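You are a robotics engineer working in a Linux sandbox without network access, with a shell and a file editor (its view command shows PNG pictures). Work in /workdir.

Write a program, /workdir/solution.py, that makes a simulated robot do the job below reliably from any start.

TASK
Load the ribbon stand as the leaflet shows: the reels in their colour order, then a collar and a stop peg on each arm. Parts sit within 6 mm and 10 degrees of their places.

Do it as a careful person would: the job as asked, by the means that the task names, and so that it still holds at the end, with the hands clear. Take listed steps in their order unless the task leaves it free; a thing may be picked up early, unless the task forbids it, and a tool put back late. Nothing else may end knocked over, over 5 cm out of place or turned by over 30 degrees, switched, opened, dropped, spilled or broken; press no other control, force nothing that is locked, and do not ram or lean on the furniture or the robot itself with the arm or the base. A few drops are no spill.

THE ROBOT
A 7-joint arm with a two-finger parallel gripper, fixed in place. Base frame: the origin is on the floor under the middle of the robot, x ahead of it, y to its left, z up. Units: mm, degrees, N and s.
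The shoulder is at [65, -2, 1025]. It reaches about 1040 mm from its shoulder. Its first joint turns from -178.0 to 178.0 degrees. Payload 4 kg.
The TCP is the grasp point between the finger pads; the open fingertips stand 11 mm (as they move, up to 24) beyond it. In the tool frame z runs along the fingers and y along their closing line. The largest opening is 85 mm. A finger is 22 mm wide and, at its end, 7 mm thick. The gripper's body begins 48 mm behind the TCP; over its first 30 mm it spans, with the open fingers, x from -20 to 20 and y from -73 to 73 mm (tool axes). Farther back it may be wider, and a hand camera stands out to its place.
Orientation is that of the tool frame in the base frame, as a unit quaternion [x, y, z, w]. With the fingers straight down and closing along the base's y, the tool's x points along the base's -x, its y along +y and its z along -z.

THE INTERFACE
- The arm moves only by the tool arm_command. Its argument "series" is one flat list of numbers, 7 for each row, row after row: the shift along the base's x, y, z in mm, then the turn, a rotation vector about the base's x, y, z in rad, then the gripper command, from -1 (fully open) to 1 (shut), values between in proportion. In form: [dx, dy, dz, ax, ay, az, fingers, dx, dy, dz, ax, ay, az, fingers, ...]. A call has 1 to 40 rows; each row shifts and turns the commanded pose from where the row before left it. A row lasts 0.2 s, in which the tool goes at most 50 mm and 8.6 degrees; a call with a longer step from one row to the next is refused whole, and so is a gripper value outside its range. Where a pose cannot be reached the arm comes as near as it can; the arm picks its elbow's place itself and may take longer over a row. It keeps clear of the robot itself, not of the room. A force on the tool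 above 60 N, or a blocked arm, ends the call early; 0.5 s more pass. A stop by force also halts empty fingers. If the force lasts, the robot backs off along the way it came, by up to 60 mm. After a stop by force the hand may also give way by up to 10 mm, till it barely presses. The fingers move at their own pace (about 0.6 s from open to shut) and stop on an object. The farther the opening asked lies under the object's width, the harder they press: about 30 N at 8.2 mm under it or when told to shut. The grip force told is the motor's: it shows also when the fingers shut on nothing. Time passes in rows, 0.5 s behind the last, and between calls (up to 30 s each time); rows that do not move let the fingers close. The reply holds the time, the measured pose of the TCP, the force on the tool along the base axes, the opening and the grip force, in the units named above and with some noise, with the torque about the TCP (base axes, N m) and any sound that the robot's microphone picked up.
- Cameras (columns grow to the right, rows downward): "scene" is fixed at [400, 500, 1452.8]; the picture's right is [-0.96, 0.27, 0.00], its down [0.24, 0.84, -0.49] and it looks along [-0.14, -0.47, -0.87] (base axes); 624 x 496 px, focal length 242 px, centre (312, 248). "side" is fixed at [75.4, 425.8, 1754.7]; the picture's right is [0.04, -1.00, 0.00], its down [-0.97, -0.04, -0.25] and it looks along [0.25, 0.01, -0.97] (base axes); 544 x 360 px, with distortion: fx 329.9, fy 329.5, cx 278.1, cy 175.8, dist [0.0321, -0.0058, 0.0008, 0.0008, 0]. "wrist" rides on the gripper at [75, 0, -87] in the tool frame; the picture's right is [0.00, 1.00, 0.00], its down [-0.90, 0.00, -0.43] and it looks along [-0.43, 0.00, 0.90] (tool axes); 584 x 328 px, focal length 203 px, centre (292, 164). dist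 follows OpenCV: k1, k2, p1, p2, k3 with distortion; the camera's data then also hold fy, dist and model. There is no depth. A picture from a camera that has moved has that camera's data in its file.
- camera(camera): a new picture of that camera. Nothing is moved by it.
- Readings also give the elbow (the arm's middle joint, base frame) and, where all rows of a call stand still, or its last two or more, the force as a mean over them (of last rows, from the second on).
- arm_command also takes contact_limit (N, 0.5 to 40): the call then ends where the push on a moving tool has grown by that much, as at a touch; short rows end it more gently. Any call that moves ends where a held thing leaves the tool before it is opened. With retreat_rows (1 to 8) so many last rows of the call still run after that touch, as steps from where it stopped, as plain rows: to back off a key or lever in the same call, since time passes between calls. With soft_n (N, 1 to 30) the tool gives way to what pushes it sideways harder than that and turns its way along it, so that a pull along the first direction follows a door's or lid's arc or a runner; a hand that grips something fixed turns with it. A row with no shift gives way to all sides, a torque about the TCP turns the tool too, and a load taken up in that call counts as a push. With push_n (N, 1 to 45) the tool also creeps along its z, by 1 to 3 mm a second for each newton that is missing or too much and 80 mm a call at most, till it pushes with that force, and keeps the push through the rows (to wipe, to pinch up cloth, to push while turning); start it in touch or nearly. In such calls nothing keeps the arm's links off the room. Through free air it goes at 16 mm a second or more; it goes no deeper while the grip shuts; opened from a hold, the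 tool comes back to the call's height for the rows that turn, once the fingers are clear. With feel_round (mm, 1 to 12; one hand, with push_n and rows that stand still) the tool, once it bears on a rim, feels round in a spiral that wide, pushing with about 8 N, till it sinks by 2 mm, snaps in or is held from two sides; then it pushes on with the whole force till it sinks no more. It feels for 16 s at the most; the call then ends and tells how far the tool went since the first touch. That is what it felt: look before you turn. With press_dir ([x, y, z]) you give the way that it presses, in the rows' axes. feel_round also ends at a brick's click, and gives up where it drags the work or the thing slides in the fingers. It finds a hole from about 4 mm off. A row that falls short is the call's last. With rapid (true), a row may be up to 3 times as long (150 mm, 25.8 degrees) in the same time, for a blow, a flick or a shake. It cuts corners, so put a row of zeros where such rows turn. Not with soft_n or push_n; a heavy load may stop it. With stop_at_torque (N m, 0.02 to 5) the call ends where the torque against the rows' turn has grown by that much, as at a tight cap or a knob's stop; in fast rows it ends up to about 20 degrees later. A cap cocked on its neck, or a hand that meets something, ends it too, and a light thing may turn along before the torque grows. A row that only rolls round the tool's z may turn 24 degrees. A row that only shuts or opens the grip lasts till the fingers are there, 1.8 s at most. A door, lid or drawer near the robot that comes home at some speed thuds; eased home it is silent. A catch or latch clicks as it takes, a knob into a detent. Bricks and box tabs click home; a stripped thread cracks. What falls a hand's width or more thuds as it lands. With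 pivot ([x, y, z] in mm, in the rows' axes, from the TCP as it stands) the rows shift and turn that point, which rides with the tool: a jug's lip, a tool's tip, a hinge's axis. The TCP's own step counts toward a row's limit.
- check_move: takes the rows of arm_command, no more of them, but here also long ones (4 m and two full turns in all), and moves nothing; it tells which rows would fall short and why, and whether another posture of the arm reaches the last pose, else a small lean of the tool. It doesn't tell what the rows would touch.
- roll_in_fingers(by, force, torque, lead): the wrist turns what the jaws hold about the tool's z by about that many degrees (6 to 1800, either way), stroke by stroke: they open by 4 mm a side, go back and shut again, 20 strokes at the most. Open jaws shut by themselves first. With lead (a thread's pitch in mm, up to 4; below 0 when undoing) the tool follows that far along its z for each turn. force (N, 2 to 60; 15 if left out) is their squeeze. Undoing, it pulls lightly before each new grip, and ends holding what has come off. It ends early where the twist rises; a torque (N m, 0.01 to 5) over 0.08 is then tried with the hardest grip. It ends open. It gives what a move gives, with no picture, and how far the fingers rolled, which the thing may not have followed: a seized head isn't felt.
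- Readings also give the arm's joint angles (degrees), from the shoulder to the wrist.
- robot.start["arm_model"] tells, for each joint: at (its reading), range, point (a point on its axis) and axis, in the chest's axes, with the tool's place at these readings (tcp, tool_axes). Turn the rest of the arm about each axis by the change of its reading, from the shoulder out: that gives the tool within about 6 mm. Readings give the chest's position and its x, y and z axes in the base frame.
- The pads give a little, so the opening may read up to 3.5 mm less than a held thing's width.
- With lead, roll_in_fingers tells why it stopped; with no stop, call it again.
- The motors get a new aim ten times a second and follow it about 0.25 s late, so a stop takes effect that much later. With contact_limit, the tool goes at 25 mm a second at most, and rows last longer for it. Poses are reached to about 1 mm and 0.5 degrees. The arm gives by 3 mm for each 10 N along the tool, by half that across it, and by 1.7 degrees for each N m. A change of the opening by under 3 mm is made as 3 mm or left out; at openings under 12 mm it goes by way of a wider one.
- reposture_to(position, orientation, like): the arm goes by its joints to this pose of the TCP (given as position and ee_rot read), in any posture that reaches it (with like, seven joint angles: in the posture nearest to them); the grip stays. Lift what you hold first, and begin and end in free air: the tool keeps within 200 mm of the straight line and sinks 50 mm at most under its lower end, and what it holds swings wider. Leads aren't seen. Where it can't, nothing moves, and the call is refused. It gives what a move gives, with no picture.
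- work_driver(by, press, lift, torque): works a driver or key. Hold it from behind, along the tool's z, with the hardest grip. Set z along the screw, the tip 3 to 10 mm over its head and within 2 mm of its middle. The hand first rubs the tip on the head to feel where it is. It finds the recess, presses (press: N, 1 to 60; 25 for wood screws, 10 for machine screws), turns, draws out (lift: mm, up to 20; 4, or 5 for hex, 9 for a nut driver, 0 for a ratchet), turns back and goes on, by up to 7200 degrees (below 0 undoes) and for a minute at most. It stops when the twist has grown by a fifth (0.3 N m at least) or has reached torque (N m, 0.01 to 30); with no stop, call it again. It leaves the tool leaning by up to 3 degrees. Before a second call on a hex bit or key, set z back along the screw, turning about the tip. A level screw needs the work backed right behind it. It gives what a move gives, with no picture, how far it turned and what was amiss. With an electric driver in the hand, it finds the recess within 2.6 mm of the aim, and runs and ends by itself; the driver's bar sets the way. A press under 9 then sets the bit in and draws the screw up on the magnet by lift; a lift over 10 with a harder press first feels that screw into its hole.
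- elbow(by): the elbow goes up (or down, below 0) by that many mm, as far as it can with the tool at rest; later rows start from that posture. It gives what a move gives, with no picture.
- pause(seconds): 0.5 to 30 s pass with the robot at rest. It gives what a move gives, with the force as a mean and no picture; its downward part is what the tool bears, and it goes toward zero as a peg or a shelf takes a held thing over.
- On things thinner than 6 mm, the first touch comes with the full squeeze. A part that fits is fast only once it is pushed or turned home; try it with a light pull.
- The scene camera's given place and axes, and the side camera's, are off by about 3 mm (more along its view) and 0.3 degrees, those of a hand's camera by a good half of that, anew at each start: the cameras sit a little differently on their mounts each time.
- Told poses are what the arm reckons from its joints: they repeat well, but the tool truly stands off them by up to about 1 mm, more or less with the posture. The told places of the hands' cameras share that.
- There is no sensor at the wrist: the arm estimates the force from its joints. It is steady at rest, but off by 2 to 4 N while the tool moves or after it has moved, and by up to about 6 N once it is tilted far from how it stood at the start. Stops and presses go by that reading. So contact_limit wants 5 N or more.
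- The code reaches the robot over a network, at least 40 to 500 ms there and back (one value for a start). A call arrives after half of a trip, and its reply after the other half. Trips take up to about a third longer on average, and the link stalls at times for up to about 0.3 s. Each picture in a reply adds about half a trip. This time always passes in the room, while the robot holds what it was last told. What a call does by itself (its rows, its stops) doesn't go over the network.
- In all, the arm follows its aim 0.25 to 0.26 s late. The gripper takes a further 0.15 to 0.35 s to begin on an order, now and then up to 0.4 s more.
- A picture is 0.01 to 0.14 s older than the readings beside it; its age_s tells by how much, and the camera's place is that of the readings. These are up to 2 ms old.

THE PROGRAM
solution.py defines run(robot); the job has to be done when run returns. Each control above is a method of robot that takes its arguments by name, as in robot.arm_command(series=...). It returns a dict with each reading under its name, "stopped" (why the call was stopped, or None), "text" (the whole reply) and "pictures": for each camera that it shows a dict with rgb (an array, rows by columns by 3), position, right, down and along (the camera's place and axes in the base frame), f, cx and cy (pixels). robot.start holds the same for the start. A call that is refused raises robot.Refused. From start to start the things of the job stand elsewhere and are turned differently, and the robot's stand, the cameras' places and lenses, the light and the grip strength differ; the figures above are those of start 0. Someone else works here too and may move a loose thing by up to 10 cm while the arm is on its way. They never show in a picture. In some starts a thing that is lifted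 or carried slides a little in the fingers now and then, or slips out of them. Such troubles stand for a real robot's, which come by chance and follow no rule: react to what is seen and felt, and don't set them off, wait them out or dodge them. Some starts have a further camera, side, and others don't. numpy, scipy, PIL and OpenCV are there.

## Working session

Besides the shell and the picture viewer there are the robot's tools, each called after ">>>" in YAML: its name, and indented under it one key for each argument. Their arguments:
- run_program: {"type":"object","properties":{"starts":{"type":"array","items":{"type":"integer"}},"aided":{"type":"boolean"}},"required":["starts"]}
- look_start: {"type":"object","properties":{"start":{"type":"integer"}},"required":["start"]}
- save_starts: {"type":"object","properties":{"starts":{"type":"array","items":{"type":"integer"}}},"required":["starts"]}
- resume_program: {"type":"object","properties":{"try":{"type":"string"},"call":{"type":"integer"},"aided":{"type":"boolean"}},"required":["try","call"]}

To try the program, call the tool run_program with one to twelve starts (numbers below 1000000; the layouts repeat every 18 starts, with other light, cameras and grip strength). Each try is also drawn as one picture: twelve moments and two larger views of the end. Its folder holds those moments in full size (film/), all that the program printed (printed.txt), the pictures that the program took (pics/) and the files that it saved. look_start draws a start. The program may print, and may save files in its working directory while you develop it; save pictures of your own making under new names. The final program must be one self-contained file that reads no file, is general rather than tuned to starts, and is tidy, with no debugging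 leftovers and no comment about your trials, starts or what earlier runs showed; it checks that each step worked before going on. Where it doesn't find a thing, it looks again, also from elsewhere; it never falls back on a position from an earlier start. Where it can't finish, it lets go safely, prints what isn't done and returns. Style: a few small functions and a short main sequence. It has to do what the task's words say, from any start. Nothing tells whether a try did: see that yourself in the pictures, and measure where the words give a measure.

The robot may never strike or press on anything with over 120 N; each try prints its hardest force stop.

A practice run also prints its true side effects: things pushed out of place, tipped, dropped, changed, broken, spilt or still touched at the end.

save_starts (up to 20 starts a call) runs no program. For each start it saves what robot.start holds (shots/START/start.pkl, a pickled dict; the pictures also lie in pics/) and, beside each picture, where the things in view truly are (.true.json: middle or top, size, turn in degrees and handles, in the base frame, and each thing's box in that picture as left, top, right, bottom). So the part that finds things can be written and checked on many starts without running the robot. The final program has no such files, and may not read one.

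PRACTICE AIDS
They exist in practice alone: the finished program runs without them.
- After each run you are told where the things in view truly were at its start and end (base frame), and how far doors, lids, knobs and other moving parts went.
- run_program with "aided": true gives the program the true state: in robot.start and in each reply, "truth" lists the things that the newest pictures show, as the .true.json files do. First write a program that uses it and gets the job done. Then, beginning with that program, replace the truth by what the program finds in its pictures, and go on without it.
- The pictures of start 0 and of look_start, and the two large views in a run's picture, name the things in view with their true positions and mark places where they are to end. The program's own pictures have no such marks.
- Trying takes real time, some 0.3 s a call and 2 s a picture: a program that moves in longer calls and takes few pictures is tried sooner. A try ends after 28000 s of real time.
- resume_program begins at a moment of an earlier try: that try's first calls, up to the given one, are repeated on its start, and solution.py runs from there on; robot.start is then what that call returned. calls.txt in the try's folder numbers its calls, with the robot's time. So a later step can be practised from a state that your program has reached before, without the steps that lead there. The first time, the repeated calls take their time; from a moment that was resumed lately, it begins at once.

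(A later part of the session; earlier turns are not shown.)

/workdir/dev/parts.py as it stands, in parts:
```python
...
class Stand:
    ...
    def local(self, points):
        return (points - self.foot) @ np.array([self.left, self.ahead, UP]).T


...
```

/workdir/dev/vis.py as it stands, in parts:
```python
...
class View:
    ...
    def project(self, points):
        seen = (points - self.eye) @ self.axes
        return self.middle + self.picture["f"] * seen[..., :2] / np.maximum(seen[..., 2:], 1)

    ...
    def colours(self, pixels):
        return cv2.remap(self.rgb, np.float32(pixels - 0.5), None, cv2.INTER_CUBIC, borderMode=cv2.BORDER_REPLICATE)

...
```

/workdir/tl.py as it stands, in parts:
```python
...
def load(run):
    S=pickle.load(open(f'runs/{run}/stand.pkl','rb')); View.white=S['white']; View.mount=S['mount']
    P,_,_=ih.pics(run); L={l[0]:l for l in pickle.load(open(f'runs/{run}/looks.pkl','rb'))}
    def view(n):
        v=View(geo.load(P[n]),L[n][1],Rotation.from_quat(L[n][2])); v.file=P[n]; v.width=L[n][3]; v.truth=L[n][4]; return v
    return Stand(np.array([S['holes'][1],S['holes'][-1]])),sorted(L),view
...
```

```bash
cd /workdir && cat dev/vis.py dev/parts.py
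```

```text
# Ranges of hue and saturation for each colour. Each further range widens the ones before it.
COLOURS = {
    "red": [(348, 372, 0.5, 1)], "pink": [(312, 348, 0.15, 0.75)], "purple": [(262, 305, 0.3, 1)],
    "blue": [(205, 235, 0.35, 1)], "green": [(105, 165, 0.3, 1)],
    "yellow": [(39, 64, 0.7, 1), (46, 64, 0.45, 1), (50, 66, 0.2, 1)],
    "pale": [(39, 66, 0.17, 0.45), (37, 66, 0.12, 0.5), (35, 66, 0.12, 0.55), (32, 66, 0.12, 0.45)],
    "brown": [(12, 35, 0.35, 1)],
}
ROD_END, ROD_RADIUS, ROD_HEIGHT, HOLE_AT, HOLE_RISE = 136.0, 8.0, 110.0, 118.0, 6.8
LEFT, RIGHT = 1, -1
FLAT = np.eye(3)[:2]


class View:
    """One picture of the wrist camera, with the hand's pose at that moment."""
    white = None                # colour of the grey table
    mount = np.zeros(6)         # how the camera sits off its nominal place: mm and degrees

    def __init__(self, picture, position, rotation):
        self.picture, self.position, self.rotation = picture, position, rotation
        rgb = picture["rgb"].astype(np.float32)
        if View.white is None:
            light = rgb[rgb.sum(2) > np.percentile(rgb.sum(2), 60)]
            View.white = np.median(light / light[:, 1:2], axis=0)
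        self.rgb = rgb / View.white
        self.hsv = cv2.split(cv2.cvtColor(cv2.GaussianBlur(self.rgb, (0, 0), 0.7), cv2.COLOR_RGB2HSV))
        self.middle = np.array([picture["cx"], picture["cy"]])
        self.place()

    def place(self):
        self.eye = self.position + self.rotation.apply(LENS + View.mount[:3])
        self.axes = (self.rotation * LENS_AXES * Rotation.from_rotvec(View.mount[3:], degrees=True)).as_matrix()
        return self

    def project(self, points):
        seen = (points - self.eye) @ self.axes
        return self.middle + self.picture["f"] * seen[..., :2] / np.maximum(seen[..., 2:], 1)

    def onto(self, pixels, height):
        """Where the pixels' rays meet a level plane."""
        rays = np.insert(pixels - self.middle, 2, self.picture["f"], axis=-1) @ self.axes.T
        return self.eye + rays * (height - self.eye[2]) / np.minimum(rays[..., 2:], -1)

    def sample(self, image, points):
        pixels = np.atleast_2d(self.project(points).astype(np.float32) - 0.5)
        return map_coordinates(image, [pixels[..., 1], pixels[..., 0]], order=1, cval=np.nan)

    def colours(self, pixels):
        return cv2.remap(self.rgb, np.float32(pixels - 0.5), None, cv2.INTER_CUBIC, borderMode=cv2.BORDER_REPLICATE)

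    def edges(self, pixels, ways):
        """How far along each way the strongest edge near each pixel lies."""
        steps = np.arange(-4, 4.1, 0.25)
        colours = self.colours(pixels[:, None] + steps[:, None] * ways[:, None])
        weights = (np.linalg.norm(colours[:, 4:] - colours[:, :-4], axis=2) + 0.1) ** 4 * np.exp(-steps[2:-2] ** 2 / 4)
        return (pixels * ways).sum(1) + weights @ steps[2:-2] / weights.sum(1)

    def masks(self, colour):
        hue, saturation, value = self.hsv
        ranges = [((hue - a) % 360 < b - a) & (saturation > c) & (saturation <= d) for a, b, c, d in COLOURS[colour]]
        return np.uint8(np.logical_or.accumulate(ranges) & (saturation * value > 17))

    def outlines(self, colour):
        """For each width of the colour's range, the outlines of its patches."""
        found = [cv2.findContours(cv2.medianBlur(mask, 3), cv2.RETR_EXTERNAL, cv2.CHAIN_APPROX_NONE)[0]
                 for mask in self.masks(colour)]
        return [[outline[:, 0] + 0.5 for outline in outlines if len(outline) >= 10] for outlines in found]


def spot_rod(view):
    """The rod's two ends, from two pale bars in line with a brown post between them."""
    drop = 400.0
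    bars = [view.onto(o, view.eye[2] - drop)[:, :2].astype(np.float32) for o in view.outlines("pale")[1] if len(o) > 40]
    best, ends = 0, None
    for one, other in combinations(bars, 2):
        middle, (length, width), angle = cv2.minAreaRect(np.vstack([one, other]))
        if width > length:
            length, width, angle = width, length, angle + 90
        areas = np.array([cv2.contourArea(one), cv2.contourArea(other)])
        if not 9 * width < length < 30 * width or areas.min() < 0.17 * length * width or length < best:
            continue
        line = np.append(middle, view.eye[2] - drop) + np.outer(np.linspace(-0.5, 0.5, 41), level(angle)) * length
        if np.nansum(view.sample(np.float32(view.masks("brown")[0]), line[17:24])) > 2:
            best, ends = length, view.eye + (line[[0, -1]] - view.eye) * 2 * ROD_END / length
    return ends


def spot_hole(view, near, slack):
    """The pixel of the dark peg hole within `slack` mm of where it is expected."""
    x, y = np.mgrid[-20:20:0.4, -20:20:0.4]
    points = near + np.dstack([x, y, 0 * x])
    patch = view.sample(view.rgb[..., 0], points)
    rise = unit(view.eye - near)[2]
    if np.isnan(patch).any() or rise < 0.5:
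        return None
    spots = cv2.GaussianBlur(patch, (0, 0), 4) - cv2.morphologyEx(patch, cv2.MORPH_CLOSE, np.ones((31, 31)))
    i = np.where(np.hypot(x, y) < slack, spots, np.inf).argmin()
    around = np.hypot(x - x.flat[i], y - y.flat[i])
    dark, wood = patch[around < 2].min(), np.percentile(patch[around < 9], 85)
    weight = np.clip(((wood + dark) / 2 - patch) / (wood - dark), 0, 0.3) * (around < 5.5)
    if dark > 0.6 * wood or not 20 < 0.16 * (weight > 0).sum() < 70:
        return None
    return view.project((points * weight[..., None]).sum((0, 1)) / weight.sum())


def adjust(holes, sightings, top=None):
    """Fits both holes and the camera's seat on its mount to all sightings of the holes."""
    def errors(x):
        View.mount, holes = x[:6], x[6:].reshape(2, 3)
        seen = [(view.place().project(holes[i]) - pixel) / 0.25 for view, i, pixel in sightings]
        shape = [np.linalg.norm(holes[0] - holes[1]) - 2 * HOLE_AT, holes[0, 2] - holes[1, 2],
                 0 if top is None else 2 * (holes[:, 2].mean() - top)]
        return np.concatenate([*seen, x[:3] / [1.5, 1.2, 2.5], x[3:6] / 0.2, np.array(shape) / 0.4, (holes.ravel() - start) / 20])

    start = holes.ravel()
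    fit = least_squares(errors, np.r_[View.mount, start], loss="soft_l1", x_scale="jac")
    View.mount = fit.x[:6]
    return fit.x[6:].reshape(2, 3)


# Each part is round about its axis: (radius, place along the axis) of its rims.
SHAPES = {"collar": [(18.5, -7), (20, -5.5), (20, 5.5), (18.5, 7)], "peg": [(5, -11), (7, -8), (7, 8), (5, 11), (3, 35), (2, 37)]}
REEL_SHAPE, BORE = [(28.6, -13), (29, -12.6), (29, 12.6), (28.6, 13)], 9.4
WAYS = np.array([level(a)[:2] for a in np.arange(0, 360, 10)])


class Stand:
    """The stand's frame: to the left along the rod, ahead (away from the robot), above the table."""

    def __init__(self, holes):
        self.holes = {LEFT: holes[0], RIGHT: holes[1]}
        self.left = unit((holes[0] - holes[1]) * [1, 1, 0])
        self.ahead = np.cross(self.left, UP)
        self.foot = holes.mean(0) - UP * (ROD_HEIGHT + HOLE_RISE)
        self.table = self.foot[2]

    def at(self, left, ahead, height):
        return self.foot + left * self.left + ahead * self.ahead + height * UP

    def local(self, points):
        return (points - self.foot) @ np.array([self.left, self.ahead, UP]).T


class Part:
    """A reel (named by its colour), collar or peg. A peg's axis runs from its head's centre to its tip."""

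    def __init__(self, kind, centre, axis):
        self.kind, self.centre, self.axis, self.misfit = kind, centre, axis, 0.0
        self.shape = np.array(SHAPES.get(kind, REEL_SHAPE), float)
        self.radius, self.half = self.shape[:, 0].max(), -self.shape[0, 1]

    @property
    def pitch(self):
        return np.degrees(np.arctan(-self.axis[2] / self.axis[0]))

    def rims(self):
        across = unit(np.cross(self.axis, [0.5, 0.5, 0.7]))
        circle = WAYS @ np.array([across, np.cross(self.axis, across)])
        return np.vstack([self.centre + along * self.axis + radius * circle for radius, along in self.shape])


def fit(view, part, slides, turn, outline=None, sharp=True):
    """Slides and turns the part till its silhouette lies on the outline, then on the picture's edges."""
    def moved(x):
        return Part(part.kind, part.centre + x[:-1] @ slides, Rotation.from_rotvec(x[-1] * turn / 30).apply(part.axis))

    def extremes(x):
        pixels = view.project(moved(x).rims())
        return pixels[(pixels @ WAYS.T).argmax(0)]

    def solve(x, reach):
        return least_squares(lambda y: np.r_[(extremes(y) * WAYS).sum(1) - reach, y / 200], x,
                             loss="soft_l1", f_scale=0.5, diff_step=1e-3, ftol=1e-3, max_nfev=25)

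    x, misfit = np.full(len(slides) + 1, 1.0), 0.0
    if outline is not None:
        found = solve(x, (outline @ WAYS.T).max(0) + 0.5)
        x, misfit = found.x, np.abs(found.fun).mean()
    for _ in range(3 * sharp):
        x = solve(x, view.edges(extremes(x), WAYS)).x
    part = moved(x)
    part.misfit = misfit
    return part


def find_face(view, ring):
    """Searches from coarse to fine for the pose in the tool's frame where the held ring's rims show the most contrast."""
    circle = np.insert(WAYS, 0, 0, axis=1)
    face = ring.shape[0, 0]
    rims = [(face, ring.half, circle), (BORE, ring.half, circle), (face, -ring.half, circle[circle[:, 2] < -0.7])]
    points = np.vstack([radius * ways + [along, 0, 0] for radius, along, ways in rims])
    outward = np.vstack([ways for _, _, ways in rims])
    sight = unit(ring.centre - LENS)
    slides = np.array([2 * sight, np.cross(sight, [0, 1, 0]), [0, 1, 0]])

    def contrast(centres, pitch, reach):
        turn = view.rotation * Rotation.from_euler("y", pitch, degrees=True)
        middles = view.position + view.rotation.apply(centres)[:, None]
        inner, outer = (view.colours(view.project(middles + turn.apply(points + d * outward))) for d in (-reach, reach))
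        return np.sqrt(np.linalg.norm(inner - outer, axis=2)).mean(1)

    centre, pitch = ring.centre, ring.pitch
    for step, count in ((1.5, 6), (0.7, 3), (0.3, 3), (0.15, 3)):
        centres = centre + step * np.array(list(product(range(-3, 4), range(-count, count + 1), (-1, 0, 1)))) @ slides
        pitches = pitch + 3 * step * np.arange(-count, count + 1)
        scores = np.array([contrast(centres, a, max(step, 0.6)) for a in pitches])
        i, j = np.unravel_index(scores.argmax(), scores.shape)
        centre, pitch = centres[j], pitches[i]
    return Part(ring.kind, centre * [1, 0, 1], Rotation.from_euler("y", pitch, degrees=True).apply([1, 0, 0]))


def spot_rings(view, stand, kind):
    """The reels or collars of that kind that stand on edge or lie flat, each fitted both ways."""
    model, rings = Part(kind, UP, UP), []
    for outline in chain(*view.outlines("pale" if kind == "collar" else kind)):
        rim = view.onto(outline, stand.table + model.radius)
        if not 0.5 < cv2.contourArea(cv2.convexHull(rim[:, :2].astype(np.float32))) / (4 * model.radius * model.half) < 5:
            continue
        poses = [(level(a), model.radius + 2) for a in (0, 60, 120)] + [(UP, model.half)]
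        ring = min((fit(view, Part(kind, view.onto(outline.mean(0), stand.table + height), axis), FLAT, UP, outline, False)
                    for axis, height in poses), key=lambda ring: ring.misfit)
        rings.append(fit(view, ring, FLAT, UP, outline))
    return [ring for ring in rings if ring.misfit < 2]


def spot_pegs(view, stand):
    """The pegs that lie on the table: a dark spot with a narrow yellowish streak beside it."""
    pixel = (view.eye[2] - stand.table) / view.picture["f"]
    value = cv2.GaussianBlur(view.hsv[2], (0, 0), 3.5 / pixel)
    table = np.percentile(value, 70)
    streak = cv2.GaussianBlur(view.rgb @ np.float32([1, 0.5, -1]), (0, 0), 1 / pixel) / table
    spots = np.argwhere((value == cv2.erode(value, np.ones((7, 7)))) & (value < 0.7 * table))[:, ::-1] + 0.5
    ways = np.c_[WAYS, np.zeros(len(WAYS))]
    disc = np.array([(x, y, 0) for x, y in product(range(-15, 16), repeat=2) if np.hypot(x, y) < 15.5])
    pegs = []
    for head in view.onto(spots, stand.table + 7):
        dark, around = view.sample(value, head)[0], np.median(view.sample(value, head + 20 * ways))
        if not around > 1.4 * dark:
            continue
        for _ in range(3):
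            head = head + np.average(disc, 0, 1e-6 + (view.sample(view.hsv[2], head + disc) < 0.6 * dark + 0.4 * around))
        shafts = head + np.array([18, 24, 30])[:, None, None] * ways
        flanks = [view.sample(streak, shafts + side * np.cross(ways, UP)) for side in (-8, 8)]
        score = np.nan_to_num(view.sample(streak, shafts) - np.maximum(*flanks), nan=-1).min(0)
        if score.max() > 0.08:
            pegs.append(Part("peg", head, unit(np.maximum(score / score.max() - 0.5, 0) * (ways @ ways[score.argmax()] > 0.9) @ ways)))
            pegs[-1].misfit = 0.2 / score.max()
    return pegs


def spot(view, stand, kind):
    """The loose parts of that kind in the picture, best first, without what is on the rod or on the leaflet."""
    rod = view.project(np.array([stand.at(left, 0, ROD_HEIGHT + up) for left in np.arange(-ROD_END, ROD_END, 3) for up in (0, 15)]))
    margin = 14 * view.picture["f"] / (view.eye[2] - stand.table)
    parts = []
    for part in sorted(spot_pegs(view, stand) if kind == "peg" else spot_rings(view, stand, kind), key=lambda p: p.misfit):
        left, ahead, _ = stand.local(part.centre)
        if (abs(left) < 430 and -330 < ahead < 75 and np.linalg.norm(rod - view.project(part.centre), axis=1).min() > margin
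                and all(np.linalg.norm(part.centre - other.centre) > part.radius for other in parts)):
            parts.append(part)
    return parts
```

```bash
cd /workdir && cat dev/job.py; cat dev/dbg.py; cat build.sh; cat ed.py
```

```text
SAFE, CARRY, LANE = 215.0, 118.0, -110.0     # heights over the stand and over the rack; a way between the two
# The loaded stand as boxes: half length, half depth, bottom, top.
STAND_BOXES = np.array([(45, 60, 0, 16), (65, 11, 0, 16), (15, 30, 0, 138), (107, 29, 79, 137), (136, 8, 102, 140)], float)
LOOKOUTS = [(0, -220), (-170, -200), (170, -200), (0, -120), (-280, -100), (280, -100)]


def fingertips(opening):
    """How far the fingertips stand beyond the TCP."""
    return np.interp(opening, [14, 30, 56, 70, OPEN], [24, 23.4, 19, 16, 11])


def raised(stand, position):
    return np.append(position[:2], max(position[2], stand.table + SAFE))


def reachable(arm, stand, position, rotation):
    return all(arm.posture(p, rotation) is not None for p in (position, raised(stand, position)))


def travel(arm, stand, position, rotation):
    """Up to the safe height, across and down again."""
    if arm.position[2] < stand.table + SAFE - 5:
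        arm.move(raised(stand, arm.position))
    arm.swing(raised(stand, position), rotation)
    if position[2] < stand.table + SAFE:
        arm.move(position, rotation)


def hazard(stand, view, position, rotation, opening):
    """A penalty for a pose in which the hand, as a set of balls, comes near anything."""
    half, tip = opening / 2, fingertips(opening)
    finger = [(-7, half + 4, tip - 4, 4), (7, half + 4, tip - 4, 4), (0, half + 6, -10, 12), (0, half + 8, -60, 24), (75, 25, -92, 24)]
    body = [(0, 0, -105, 46), (0, 0, -170, 55), (0, 0, -240, 60), (0, 0, -310, 80)]
    balls = np.vstack([finger, np.multiply(finger, [1, -1, 1, 1]), body])
    centres, radii = position + rotation.apply(balls[:, :3]), balls[:, 3]
    left, ahead, height = stand.local(centres).T
    outside = [np.linalg.norm(np.maximum([abs(left) - a, abs(ahead) - b, np.maximum(low - height, height - high)], 0), axis=0)
               for a, b, low, high in STAND_BOXES]
    leaflet = np.maximum(50 + 0.3 * height - ahead, height - 280)
    gaps = np.vstack([*outside, leaflet, np.where(radii > 12, height, np.inf)]) - radii
    low = centres[height - radii < 45]
    clutter = view.sample(view.hsv[1], np.c_[low[:, :2], np.full(len(low), stand.table + 10)]) > 0.25
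    return (np.maximum(0, np.minimum(radii, 10) - gaps) ** 2).sum() / 4 + 2 * clutter.sum()


def best_pose(arm, stand, view, poses, opening):
    """Of (cost, position, rotation), the reachable one that costs least with its hazard."""
    ranked = sorted(poses, key=lambda pose: pose[0] + hazard(stand, view, pose[1], pose[2], opening))
    for _, position, rotation in ranked:
        if reachable(arm, stand, position, rotation) and reachable(arm, stand, position - rotation.apply([0, 0, 150]), rotation):
            return position, rotation
    raise Retry("out of reach")


def low_grasp(stand, point, heading, pitch, roll, opening):
    """The pose that puts the fingers' lowest edge on the table under a point."""
    rotation = attitude(heading, pitch, roll)
    nip = rotation.apply([11 * np.clip(pitch / 30, -1, 1), 0, fingertips(opening)])
    return np.append(point[:2], stand.table + 1.5 + abs(np.sin(np.radians(roll))) * (opening / 2 + 7)) - nip, rotation


def grasps(stand, part, side):
    """The ways to take a part, as (cost, position, rotation)."""
    along = bearing(part.axis)
    if part.kind == "peg":
        yield -6, *low_grasp(stand, part.centre, along + 180, -45, 0, 14)
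        for shaft, flip, yaw, pitch, roll in product((0, 1), (0, 180), (0, 25, -25), (0, 20, -20, 35), (0, 10, -10)):
            cost = 4 * shaft + abs(yaw) / 5 + abs(pitch) / 10 + abs(roll) / 3
            yield cost, *low_grasp(stand, part.centre + 25 * shaft * part.axis, along + flip + yaw, pitch, roll, 26)
    elif abs(part.axis[2]) > 0.7:
        for heading in range(0, 360, 15):
            yield level(heading) @ stand.ahead, *low_grasp(stand, part.centre, heading, -60, 0, 2 * part.radius)
    else:
        for flip, pitch, roll in product((0, 180), (0, 15, 30), (0, 15, -15)):
            rotation = attitude(along + flip, pitch, roll)
            cost = pitch / 5 + abs(roll) / 5 + side * level(along + flip) @ stand.left
            yield cost, part.centre - rotation.apply([-6 if part.kind == "collar" else 0, 0, 7]), rotation


def close_in(arm, stand, view, part, side, opening):
    """Nears the part in two stages and looks at each, as it may have been moved. Gives the part and its grasp."""
    position, rotation = best_pose(arm, stand, view, grasps(stand, part, side), opening)
    gap = 150
    for _ in range(6):
        stand_off = position - rotation.apply([0, 0, gap])
        if gap == 150:
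            travel(arm, stand, stand_off, rotation)
        else:
            arm.move(stand_off, rotation)
        view = arm.look()
        seen = [p for p in spot(view, stand, part.kind) if p.misfit < (0.95 if p.kind in SHAPES else 2)]
        if not seen:
            return None
        part, before = min(seen, key=lambda p: p.misfit + np.linalg.norm(p.centre - part.centre) / 150), position
        poses = [(cost - 4 * (turn_between(r, rotation) < 12), p, r) for cost, p, r in grasps(stand, part, side)]
        position, rotation = best_pose(arm, stand, view, poses, opening)
        steady = np.linalg.norm(position - before) < 20 and turn_between(rotation, arm.rotation) < 25
        if steady and gap < 150:
            arm.move(position - rotation.apply([0, 0, gap]), rotation)
            return part, position, rotation
        gap = 70 if steady else 150
    return None


def pick(arm, stand, view, kind, side):
    """Takes a loose part of that kind, the one most on that side first, and brings it in front of the stand."""
    opening = {"peg": 26, "collar": 66}.get(kind, OPEN)
    arm.grip(max(opening, 50))
    for part in sorted(spot(view, stand, kind), key=lambda p: p.misfit - side * stand.local(p.centre)[0] / 500)[:3]:
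        if found := close_in(arm, stand, view, part, side, opening):
            break
    else:
        raise Retry(f"no {kind} in sight")
    part, position, rotation = found
    arm.grip(opening)
    arm.move(position + rotation.apply([0, 0, 4 * (kind == "peg")]), rotation, step=5, touch=9)
    if np.linalg.norm(arm.position - position) > 5:
        raise Retry("the fingers met something")
    if kind == "peg":
        part.centre[2] = arm.position[2] + 7 - max(-rotation.apply([x, y, fingertips(opening)])[2] for x in (-11, 11) for y in (-20, 20))
        arm.move(arm.position + UP, step=5)
    arm.grip(0)
    centre, axis = arm.rotation.inv().apply([part.centre - arm.position, part.axis]) * [1, 0, 1]
    arm.held = Part(kind, centre, unit(axis))
    check_grip(arm)
    arm.back_off(80)
    arm.move(stand.at(np.clip(stand.local(arm.position)[0], -190, 190), LANE, CARRY), step=25)
    check_grip(arm)


def check_grip(arm):
    if not any(-3.5 < arm.state["width"] - 2 * radius < 2.5 for radius in arm.held.shape[:, 0]):
        raise Retry(f"the {arm.held.kind} is not in the fingers")


def set_down(arm, stand, view, side):
    """Lays what is held on a bare patch of the table; a peg so that it can be taken for its hole on that side."""
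    held, poses = arm.held, []
    patch = np.array([(x, y, 0) for x, y in product(range(-42, 43, 3), repeat=2) if np.hypot(x, y) < 43])
    for left, ahead in product(range(-260, 261, 40), (-90, -65)):
        saturation, value = (view.sample(channel, stand.at(left, ahead, 5) + patch) for channel in view.hsv[1:])
        cover = 1 - np.mean((saturation < 0.2) & (value > 0.6 * np.percentile(view.hsv[2], 70)))
        for turn in range(0, 360, 15):
            rotation = Rotation.from_euler("z", turn, degrees=True) * arm.rotation
            axis = rotation.apply(held.axis)
            place = stand.at(left, ahead, held.half if abs(axis[2]) > 0.7 else held.radius)
            liking = axis @ unit(stand.ahead - side * stand.left) if held.kind == "peg" else abs(axis @ stand.left)
            poses.append((100 * cover + abs(left - side * 200) / 100 - 3 * liking, place - rotation.apply(held.centre), rotation))
    position, rotation = best_pose(arm, stand, view, poses, arm.state["width"] + 14)
    travel(arm, stand, position + UP * 45, rotation)
    let_go(arm, 55)


def release(arm, by):
    if arm.opening == 0:
        arm.grip(min(OPEN, arm.state["width"] + by))
    arm.held = None
    arm.back_off(60)


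def let_go(arm, depth):
    """Lowers what is held till it rests on something, and opens."""
    arm.move(arm.position - UP * depth, step=4, touch=7)
    release(arm, 14)


def along_rod(arm, stand, side, pitch):
    """The hand's attitude for working along an arm, leaning towards the robot as far as the reach asks."""
    for lean in (15, 25, 35, 45):
        rotation = attitude(bearing(-side * stand.left), pitch, side * lean)
        if all(reachable(arm, stand, stand.at(side * left, 0, CARRY), rotation) for left in (20, 220)):
            return rotation
    raise Retry("out of reach")


def thread(arm, stand, side, seat):
    """Slides the held ring along an arm till its inner face is `seat` mm from the post's middle."""
    def aim(left):
        return stand.at(side * (left + arm.held.half), 0, ROD_HEIGHT) - rotation.apply(arm.held.centre)

    def gap():
        return side * (arm.position - aim(seat)) @ stand.left

    rotation = along_rod(arm, stand, side, arm.held.pitch)
    if turn_between(rotation, arm.rotation) > 45:
        travel(arm, stand, aim(ROD_END + 45), rotation)
    else:
        arm.move(aim(ROD_END + 45) + LANE * stand.ahead, rotation, step=25)
        arm.move(aim(ROD_END + 45), rotation, step=25)
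    for _ in range(3):
        arm.held = find_face(arm.look(), arm.held)
        if not -15 < arm.held.pitch < 40:
            break
        rotation = along_rod(arm, stand, side, arm.held.pitch)
        arm.settle(aim(ROD_END + 6), rotation, 0.7)
        arm.move(aim(seat - 3), rotation, step=5, touch=10)
        check_grip(arm)
        if gap() > 5:
            arm.feel_round(-side * stand.left, 4)
            arm.move(arm.position - side * (gap() + 3) * stand.left, step=5, touch=10)
            check_grip(arm)
        if gap() < 5:
            return release(arm, 18)
        arm.move(arm.position + side * (ROD_END + 45 - seat - gap()) * stand.left, step=10)
        check_grip(arm)
    raise Retry(f"the {arm.held.kind} did not go on")


def overlook(arm, stand, attempt):
    """A picture of the whole work place, from another spot for each attempt."""
    rotation = attitude(bearing(-stand.ahead), -25)
    travel(arm, stand, stand.at(*LOOKOUTS[attempt % len(LOOKOUTS)], 470) - rotation.apply(LENS), rotation)
    return arm.look()


def on_rod(view, stand, kind, side, seat):
    """Whether a ring of that kind is seen round the arm, from its seat outwards."""
    axis = np.array([stand.at(side * left, 0, ROD_HEIGHT) for left in np.arange(seat, ROD_END + 10)])
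    across = 15 * unit(np.cross(view.eye - axis, stand.left))
    mask = np.float32(view.masks("pale" if kind == "collar" else kind)[-1])
    return ((view.sample(mask, axis + across) > 0.5) & (view.sample(mask, axis - across) > 0.5)).sum() >= 8


def load_ring(arm, stand, view, kind, side, seat):
    if not on_rod(view, stand, kind, side, seat):
        pick(arm, stand, view, kind, side)
        thread(arm, stand, side, seat)


def snug_up(arm, stand, view, kind, side, seat):
    """Pushes an arm's rings against the post with the fingers astride the rod, and checks their length."""
    rotation = along_rod(arm, stand, side, 0)
    def aim(left):
        return stand.at(side * (left + 11), 0, ROD_HEIGHT) - rotation.apply([0, 0, 14])

    travel(arm, stand, aim(ROD_END + 25), rotation)
    arm.grip(25)
    arm.move(aim(seat - 6), rotation, step=4, touch=9)
    off = side * (arm.position - aim(seat)) @ stand.left
    arm.move(arm.position + side * 8 * stand.left)
    arm.back_off(60)
    if abs(off) > 3:
        raise Retry("the rings are not snug")


def facing_hole(stand, side):
    return attitude(bearing(stand.ahead - side * stand.left), 45)


def insert(arm, stand, side):
    """Lowers the held peg into its hole and lets it drop home."""
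    rotation = facing_hole(stand, side)
    above = stand.holes[side] - rotation.apply(arm.held.centre + 37 * arm.held.axis)
    travel(arm, stand, above + UP * 25, rotation)
    check_grip(arm)
    arm.settle(above + UP * 5, rotation, 0.3)
    arm.move(above - UP * 16, rotation, step=1, touch=6)
    if arm.position[2] > above[2] - 11:
        arm.move(above + UP * 40, step=10)
        raise Retry("the peg missed its hole")
    release(arm, 7)


def press_peg(arm, stand, side):
    """Feels for the peg's head with the shut fingers, and presses it home."""
    rotation = facing_hole(stand, side)
    home = stand.holes[side] + UP * 21 - rotation.apply([11, 0, fingertips(0)])
    travel(arm, stand, home + UP * 25, rotation)
    arm.grip(0)
    arm.move(home - UP * 6, rotation, step=2, touch=7)
    off = arm.position[2] - home[2]
    arm.move(home + UP * 25)
    if abs(off) > 3:
        raise Retry("the peg is not home")


def pegged(view, stand, side):
    """Whether a dark head is seen over the hole."""
    head = view.sample(view.hsv[2], stand.holes[side] + np.outer([12, 16, 20], UP))
    return head.max() < 0.55 * np.percentile(view.hsv[2], 70)


def load_peg(arm, stand, view, kind, side, seat):
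    if not pegged(view, stand, side):
        pick(arm, stand, view, kind, side)
        if facing_hole(stand, side).apply(arm.held.axis)[2] > -0.99:
            raise Retry("the peg needs another grasp")
        insert(arm, stand, side)
    press_peg(arm, stand, side)


def find_rod(arm):
    """Looks round from above till two pictures agree on the rod's ends, left one first."""
    for azimuth in sorted((-70, -35, 0, 35, 70), key=lambda a: abs(a - bearing(arm.position - arm.shoulder))):
        ends, eye = None, arm.shoulder + level(azimuth) * 430 + UP * 205
        for _ in range(3):
            rotation = attitude(bearing(arm.shoulder - eye), -38)
            arm.swing(eye - rotation.apply(LENS), rotation)
            before, ends = ends, spot_rod(arm.look())
            if ends is None:
                break
            middle = ends.mean(0)
            if before is not None and np.linalg.norm(middle - before.mean(0)) < 25:
                return ends if np.cross(middle - arm.shoulder, ends[0] - ends[1])[2] > 0 else ends[::-1]
            eye = middle - level(bearing(middle - arm.shoulder)) * 90 + UP * 330
    raise Retry("no stand in sight")


def measure_stand(arm):
    """Sights both peg holes from the attitudes that the work will use."""
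    ends = find_rod(arm)
    holes = ends.mean(0) + (ends - ends.mean(0)) * HOLE_AT / ROD_END + UP * HOLE_RISE
    sightings = []
    for side, inserting in ((LEFT, False), (LEFT, True), (RIGHT, False), (RIGHT, True)):
        for back, across, up in ((130, 0, 200), (120, 60, 150), (140, -60, 140)):
            stand = Stand(holes)
            rotation = facing_hole(stand, side) if inserting else along_rod(arm, stand, side, 0)
            way = level(bearing(rotation.apply([-1, 0, 0])))
            eye = stand.holes[side] - way * back + np.cross(UP, way) * across + UP * up
            if not inserting:
                eye += way * 50 - stand.ahead * 60 + UP * 40
            (arm.move if across else arm.swing)(eye - rotation.apply(LENS), rotation)
            arm.rest()
            view = arm.look()
            for i, hole in enumerate(holes):
                pixel = spot_hole(view, hole, 15 if len(sightings) < 3 else 5)
                if pixel is not None:
                    sightings.append((view, i, pixel))
            holes = adjust(holes, sightings)
    if any(sum(i == k for _, i, _ in sightings) < 3 for k in (0, 1)):
        raise Retry("the peg holes are not seen")
    return Stand(holes)


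STEPS = [(load_ring, "blue", RIGHT, 15), (load_ring, "red", LEFT, 15), (load_ring, "pink", RIGHT, 41), (load_ring, "yellow", LEFT, 41),
         (load_ring, "purple", RIGHT, 67), (load_ring, "green", LEFT, 67), (load_ring, "collar", RIGHT, 93), (load_ring, "collar", LEFT, 93),
         (snug_up, "rings", RIGHT, 107), (snug_up, "rings", LEFT, 107), (load_peg, "peg", RIGHT, HOLE_AT), (load_peg, "peg", LEFT, HOLE_AT)]


def recover(arm, stand, view, side):
    """Gets the hand empty and clear. What it holds is laid down, unless it is round the rod."""
    if arm.held:
        left, ahead, height = stand.local(arm.position + arm.rotation.apply(arm.held.centre))
        with suppress(Retry, arm.robot.Refused):
            check_grip(arm)
            if abs(left) > ROD_END + arm.held.half or np.hypot(ahead, height - ROD_HEIGHT) > 12:
                return set_down(arm, stand, view, side)
    with suppress(Retry, arm.robot.Refused):
        if arm.opening == 0 and arm.state["width"] > 3:
            return let_go(arm, 250)
    with suppress(Retry, arm.robot.Refused):
        release(arm, 14)


def carry_out(arm, stand, action, kind, side, seat):
    """Tries a step till it has worked, each time from a new look. Gives the last trouble if it never does."""
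    view = None
    for attempt in range(10):
        try:
            arm.grip(OPEN)
            view = overlook(arm, stand, attempt)
            return action(arm, stand, view, kind, side, seat)
        except (Retry, arm.robot.Refused) as trouble:
            reason = str(trouble)
            recover(arm, stand, view, side)
    return reason


def run(robot):
    arm = Arm(robot)
    stand = measure_stand(arm)
    for action, kind, side, seat in STEPS:
        if trouble := carry_out(arm, stand, action, kind, side, seat):
            print("not done:", kind, side, trouble)
            return
    overlook(arm, stand, 0)


# ---------------------------------------------------------------- development logging
import sys as _sys, time as _time, pickle as _pickle, traceback as _tb
np.set_printoptions(precision=1, suppress=True, linewidth=200)
_S = dict(f=None, n=0, truth=None, stand=None, arm=None, prev={})
def _log(*a):
    if _S['f'] is None: _S['f'] = open('log.txt', 'w')
    t = _S['arm'].state['t'] if _S['arm'] else 0
    print(f'[{_S["n"]} {t:.0f}s]', *a, file=_S['f'], flush=True)
def _true(kind):
    out = []
    for t in _S['truth'] or []:
        if {'peg': 'stop peg', 'collar': 'wooden collar'}.get(kind, 'narrow ribbon reel') == t['name']: out.append(t)
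    return out
def _near(kind, p):
    T = _true(kind)
    return min(T, key=lambda t: np.linalg.norm(t['centre'] - p)) if T else None
class _Robot:
    def __init__(s, r): s.r = r; s.start = r.start; s.Refused = r.Refused
    def __getattr__(s, name):
        def call(**kw):
            _S['n'] += 1
            try: out = getattr(s.r, name)(**kw)
            except s.Refused as e: _log('REFUSED', name, e); raise
            if name == 'camera':
                _S['truth'] = out.get('truth'); _log('   picture')
                for t in _S['truth'] or []:
                    k = (t['name'], tuple(t['centre']))
                    if k not in _S['prev'] and _S['stand'] and _S['prev'] and t['centre'][2] < 800 and any(w in t['name'] for w in ('reel', 'collar', 'peg')) and _S['arm'].opening > 0 \
                            and all(np.linalg.norm(np.subtract(c, t['centre'])) > 2.5 for n, c in _S['prev'] if n == t['name']):
                        _log('   NEW PLACE', t['name'], _S['stand'].local(np.array(t['centre'])), t['yaw'], t['tilt'])
                    _S['prev'][k] = 1
            else:
                extra = [x[:160] for x in out['text'].split('\n') if x.split(':')[0] not in out and x.strip()]
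                if 'feel_round' in kw: _log('    FEEL', (out['stopped'] or '')[:70], _S['stand'].local(np.array(out['position'])) - _S['stand'].local(_S['arm'].position), out['ft_force'])
                elif out['stopped'] or extra: _log('   ', name, 'STOP' if out['stopped'] else '', (out['stopped'] or '').replace('the force on the tool changed by as much as was asked', 'touch').split(';')[0][:100], extra if not out['stopped'] else '', out['ft_force'], 'w', out['width'])
                if out['elbow'][2] < 1100: _log('   LOW ELBOW', out['elbow'], out['joint angles'])
            return out
        return call
def _wrap(name, after=None, before=None):
    f = globals()[name]
    def g(*a, **k):
        if before: before(*a)
        r = f(*a, **k)
        if after: after(r, *a)
        return r
    globals()[name] = g
def _st(r, arm):
    _S['stand'] = r; _log('stand', r.holes[1].round(2).tolist(), r.holes[-1].round(2).tolist(), 'table %.2f' % r.table, 'mount', View.mount.round(2).tolist())
    _pickle.dump(dict(holes=r.holes, mount=View.mount, white=View.white), open('stand.pkl', 'wb'))
_wrap('measure_stand', _st, lambda arm: _S.update(arm=arm))
def _adj(r, holes, S):
    _S['res'] = [(i, np.round(v.place().project(r[i]) - p, 2).tolist()) for v, i, p in S]
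    _log('  adjust', len(S), r.round(2).tolist(), 'rms %.2f' % np.sqrt(np.mean([np.square(e) for i, e in _S['res']] or [0])))
_wrap('adjust', _adj)
_wrap('spot_rod', lambda r, v: _log('rod', r if r is None else r.mean(0)))
def _sp(r, view, stand, kind):
    o = []
    for p in r:
        t = _near(kind, p.centre); e = ''
        if t:
            c = np.array(t['centre']) - (13 * level(t['yaw'] + 90) if kind == 'peg' else 0); e = f' err {stand.local(p.centre) - stand.local(c)}'
        o.append(f'{stand.local(p.centre)} ax {bearing(p.axis):.0f}/{p.axis[2]:.0f} m{p.misfit:.2f}{e}')
    _log('  spot', kind, 'eye %.0f' % stand.local(view.eye)[2], ' | '.join(o))
_wrap('spot', _sp)
def _tool(arm, kind):
    t = _near(kind, arm.position)
    return None if t is None else (arm.rotation.inv().apply(t['centre'] - arm.position), t['tilt'])
_wrap('find_face', lambda r, v, held: _log('  in hand', r.kind, r.centre, 'pitch %.1f' % r.pitch, 'was', held.centre, 'true', _tool(_S['arm'], held.kind), 'w', _S['arm'].state['width']))
_wrap('pick', lambda r, arm, *a: _log('  picked', arm.held.kind, arm.held.centre, arm.held.axis, 'w', arm.state['width']))
_wrap('close_in', lambda r, arm, stand, *a: _log('  close_in', r and (stand.local(r[1]), r[2].as_euler('ZXY', degrees=True))))
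_wrap('release', None, lambda arm, by: _log('  release at', _S['stand'].local(arm.position), arm.state['ft_force']))
_wrap('set_down', None, lambda *a: _log('  SET DOWN'))
_wrap('insert', None, lambda arm, stand, side: _log('  insert'))
_wrap('recover', None, lambda arm, stand, *a: _log('RETRY', str(_sys.exc_info()[1])[:90], 'at', stand.local(arm.position), 'w', arm.state['width']))
_wrap('overlook', None, lambda arm, stand, attempt: _log('OVERLOOK', attempt))
_wrap('on_rod', lambda r, v, st, *a: _log('  on_rod', a, r))
_wrap('pegged', lambda r, v, st, *a: _log('  pegged', a, r))
_move = Arm.move
def _mv(s, position, rotation=None, step=35.0, touch=None):
    p0 = s.position
    _move(s, position, rotation, step, touch)
    if touch and _S['stand']: _log('    guarded: short by', _S['stand'].local(s.position) - _S['stand'].local(position))
    elif np.linalg.norm(s.position - position) > 4: _log('    MOVE SHORT', s.position - position, s.state['joint angles'])
Arm.move = _mv
_look = Arm.look
def _lk(s):
    v = _look(s)
    _S.setdefault('looks', []).append((_S['n'], s.position, s.rotation.as_quat(), s.state['width'], _S['truth']))
    return v
Arm.look = _lk
_settle = Arm.settle
def _se(s, *a):
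    _settle(s, *a)
    if s.held and s.held.kind == 'peg' and s.robot.start.get('truth'):
        s.look(); _log('    peg in hand', _tool(s, 'peg'), 'est', s.held.centre + 13 * s.held.axis, 'tcp', _S['stand'].local(s.position))
Arm.settle = _se
_run = run
def run(robot):
    t0 = _time.process_time()
    try: _run(_Robot(robot))
    except Exception: _log(_tb.format_exc()); print('CRASH', _tb.format_exc()[-300:])
    _pickle.dump(_S.get('looks'), open('looks.pkl', 'wb'))
    _log('END cpu %.0f' % (_time.process_time() - t0))
    for t in _S['truth'] or []: _log('   ', t['name'], _S['stand'].local(np.array(t['centre'])), t['tilt'])
#!/bin/bash
cd /workdir; cat dev/base.py dev/vis.py dev/parts.py dev/job.py > solution.py
[ "$1" = clean ] || cat dev/dbg.py >> solution.py
python3 -c "import solution"
def sub(f,a,b,n=1):
    s=open(f).read(); assert a in s,(f,a); open(f,'w').write(s.replace(a,b) if n==0 else s.replace(a,b,n))
def between(f,a,b,new):
    s=open(f).read(); i=s.index(a); j=s.index(b,i) if b else len(s); open(f,'w').write(s[:i]+new+s[j:])
```

```bash
cd /workdir && ls; cat tl.py; cat t8.py; cat t17.py; cat rep.py; cat seg.sh; cat mc.py; du -sh . ; df -h . | tail -1
```

```text
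build.sh
cal0.npy
dev
ed.py
geo.py
ih.py
lib0.py
mc.py
mm.py
mont.py
pics
rep.py
runs
seg.sh
shots
solution.py
solution_v1.py
start0
t1.py
t10.py
t11.py
t12.py
t13.py
t14.py
t15.py
t16.py
t17.py
t2.py
t3.py
t4.py
t5.py
t6.py
t7.py
t8.py
t9.py
tl.py
v
zg.py
import geo,glob,json,time,pickle,ih,sys
exec(open('dev/base.py').read()+open('dev/vis.py').read()+open('dev/parts.py').read())
np.set_printoptions(precision=2,suppress=True,linewidth=170)
def load(run):
    S=pickle.load(open(f'runs/{run}/stand.pkl','rb')); View.white=S['white']; View.mount=S['mount']
    P,_,_=ih.pics(run); L={l[0]:l for l in pickle.load(open(f'runs/{run}/looks.pkl','rb'))}
    def view(n):
        v=View(geo.load(P[n]),L[n][1],Rotation.from_quat(L[n][2])); v.file=P[n]; v.width=L[n][3]; v.truth=L[n][4]; return v
    return Stand(np.array([S['holes'][1],S['holes'][-1]])),sorted(L),view
def told(v):
    R=Rotation.from_matrix(np.transpose([v.picture[k] for k in ('right','down','along')]))*LENS_AXES.inv()
    return v.picture['position']-R.apply(LENS),R
ORDER=['red','yellow','green','blue','pink','purple']
def told_view(f):
    c=geo.load(f); R=Rotation.from_matrix(np.transpose([c[k] for k in ('right','down','along')]))*LENS_AXES.inv()
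    return View(c,c['position']-R.apply(LENS),R)
def truth(s):
    T={}
    for cam in ('wrist','side','scene'):
        try: things=json.load(open(f'shots/{s%18}/pics/000_{cam}.true.json'))['things']
        except FileNotFoundError: continue
        for t in things: T[tuple(t['centre'])]=t
    T=list(T.values()); u=level(135); out=[]
    R=sorted([t for t in T if 'reel' in t['name']],key=lambda t:-np.dot(t['centre'],u))
    for t,k in zip(R,['pink','red','green','purple','yellow','blue']): out.append(Part(k,np.array(t['centre']),u))
    for t in T:
        if 'collar' in t['name']: out.append(Part('collar',np.array(t['centre']),u))
        if 'peg' in t['name']: d=level(t['yaw']+90); out.append(Part('peg',np.array(t['centre'])-13*d,d))
    c=np.mean([t['centre'] for t in R],0)+166*level(45); c[2]=846.8
    return out,Stand(np.array([c+118*u,c-118*u]))
def compare(v,T,st,kinds):
    o=[]
    for k in kinds:
        for p in spot(v,st,k):
            t=min([t for t in T if t.kind==k],key=lambda t:np.linalg.norm(t.centre-p.centre)); e=np.linalg.norm((t.centre-p.centre)[:2])
            a=np.degrees(np.arccos(np.clip(t.axis@p.axis if k=='peg' else abs(t.axis@p.axis),-1,1)))
            o.append((f'{k[:3]} {e:.0f} {a:.0f}d' if e<20 else f'FALSE {k} {st.local(p.centre)[:2].round()}')+f' m{p.misfit:.1f}')
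    return ' | '.join(o)
from tl import *
for s in range(36,48):
    View.white=None; View.mount=np.zeros(6); T,st=truth(s)
    f=sorted(glob.glob(f'runs/009_start{s}/pics/*wrist.png'))[4]
    t0=time.time(); v=told_view(f); print(s,compare(v,T,st,sys.argv[1:]),round(time.time()-t0,1))
from tl import *
import tl,os
src=open('dev/parts.py').read()
def variant(a,b):
    exec(src.replace(a,b),tl.__dict__); exec(src.replace(a,b),globals())
def ev(runs,verbose=False):
    R={'near':[],'far':[]}; F={'near':[],'far':[]}
    for run in runs:
        st,N,view=load(run); seen=set()
        L=open(f'runs/{run}/log.txt').read(); first=int(L[:L.index('  pegged')].split('\n')[-1][1:].split()[0])
        for n in N:
            if n<first: continue
            v=view(n)
            if v.width<45: continue
            T=[np.array(t['centre']) for t in v.truth if t['name']=='stop peg' and t['centre'][2]<760]
            key=(tuple((v.position/20).round()),tuple(np.ravel(T)))
            if key in seen: continue
            seen.add(key); k='far' if st.local(v.eye)[2]>400 else 'near'
            P=spot(v,st,'peg')
            for c in T:
                q=v.project(c)
                if k=='near' and np.linalg.norm(q-[292,170])>70: continue
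                m=[p.misfit for p in P if np.linalg.norm(p.centre+13*p.axis-c)<9]; R[k].append(min(m+[9]))
                if verbose and R[k][-1]>0.9: print(run,n,k,st.local(c),R[k][-1])
            for p in P:
                if all(np.linalg.norm(p.centre+13*p.axis-c)>=9 for c in T):
                    F[k].append(p.misfit)
                    if verbose and p.misfit<0.9: print(run,n,k,'FALSE',st.local(p.centre),round(p.misfit,2))
    for k in R: print(k,len(R[k]),'true worst',np.sort(R[k])[-9:],'false best',np.sort(F[k])[:6],len(F[k]))
runs=['012_start1','014_start1','014_start2','014_start3']
if __name__=='__main__':
    ev(runs); variant('[1, 0.5, -1]','[0, 2, -1]'); ev(runs); variant('[1, 0.5, -1]','[0, 2, -1.5]'); ev(runs,True)
import sys,re,glob
for d in sorted(glob.glob(f'runs/{sys.argv[1]}_start*')):
    L=open(d+'/log.txt').read().split('\n'); print('==',d)
    for l in L:
        if re.search(sys.argv[2] if len(sys.argv)>2 else 'RETRY|FEEL|REFUSED|NEW PLACE|Traceback|LOW ELBOW|\] stand |peg in hand|END',l): print(l.replace('array','').replace('narrow ribbon ','')[:190])
#!/bin/bash
# seg.sh run from to
grep -v "picture\|on_rod\|pegged" runs/$1/log.txt | awk -F'[][ ]' -v a=$2 -v b=$3 '$2>=a && $2<=b' | sed 's/array//g; s/  */ /g; s/\[ /[/g' | cut -c1-${4:-200}
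import sys,cv2,numpy as np,os
# mc.py out cols scale x0,y0,x1,y1 files...
out=sys.argv[1]; cols=int(sys.argv[2]); k=float(sys.argv[3]); b=list(map(int,sys.argv[4].split(',')))
ims=[]
for f in sys.argv[5:]:
    im=cv2.resize(cv2.imread(f)[b[1]:b[3],b[0]:b[2]],None,fx=k,fy=k,interpolation=cv2.INTER_CUBIC)
    cv2.putText(im,f.split('/')[-3][-6:]+' '+os.path.basename(f)[:3],(5,16),0,0.5,(0,255,255),1); ims.append(im)
while len(ims)%cols: ims.append(np.zeros_like(ims[0]))
cv2.imwrite(out,np.vstack([np.hstack(ims[i:i+cols]) for i in range(0,len(ims),cols)]))
479M	.
/dev/vda        252G  1.9G   80G   3% /
```

View /workdir/start0/pics/000_scene.png

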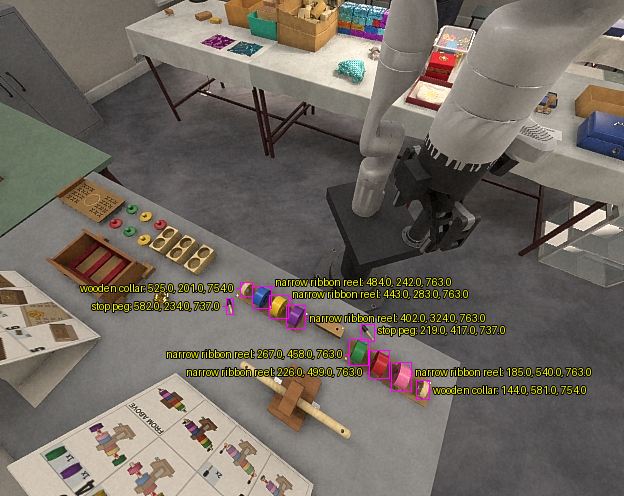

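```bash
cd /workdir && cat > t18.py <<'E'
from tl import *
# crops of every true loose peg in near/far views, rectified onto the table plane
def crops(runs):
    out=[]
    for run in runs:
        st,N,view=load(run); seen=set()
        for n in N:
            v=view(n)
            if v.width<45 or not v.truth: continue
            for t in v.truth:
                if t['name']!='stop peg' or t['centre'][2]>760: continue
                c=np.array(t['centre']); q=v.project(c); h=st.local(v.eye)[2]
                if not (30<q[0]<550 and 20<q[1]<250): continue
                key=(tuple(c.round()),int(np.linalg.norm(v.eye-c)/120))
                if key in seen: continue
                seen.add(key)
                x,y=np.mgrid[-45:45:0.75,-45:45:0.75]
                im=v.colours(v.project(c+x[...,None]*-st.ahead+y[...,None]*-st.left))
                im=np.ascontiguousarray(np.clip(im*1.3,0,255).astype(np.uint8)[...,::-1])
                cv2.putText(im,f'{run[2]}/{run.split("t")[-1]} {n} {np.linalg.norm(v.eye-c):.0f}',(1,10),0,0.35,(0,0,255),1)
                out.append(im)
    return out
ims=crops(['012_start1','014_start1','014_start2','014_start3']); print(len(ims))
while len(ims)%10: ims.append(np.zeros_like(ims[0]))
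cv2.imwrite('v/pegs.png',np.vstack([np.hstack(ims[i:i+10]) for i in range(0,len(ims),10)]))
E
python3 t18.py
```

```text
93
```

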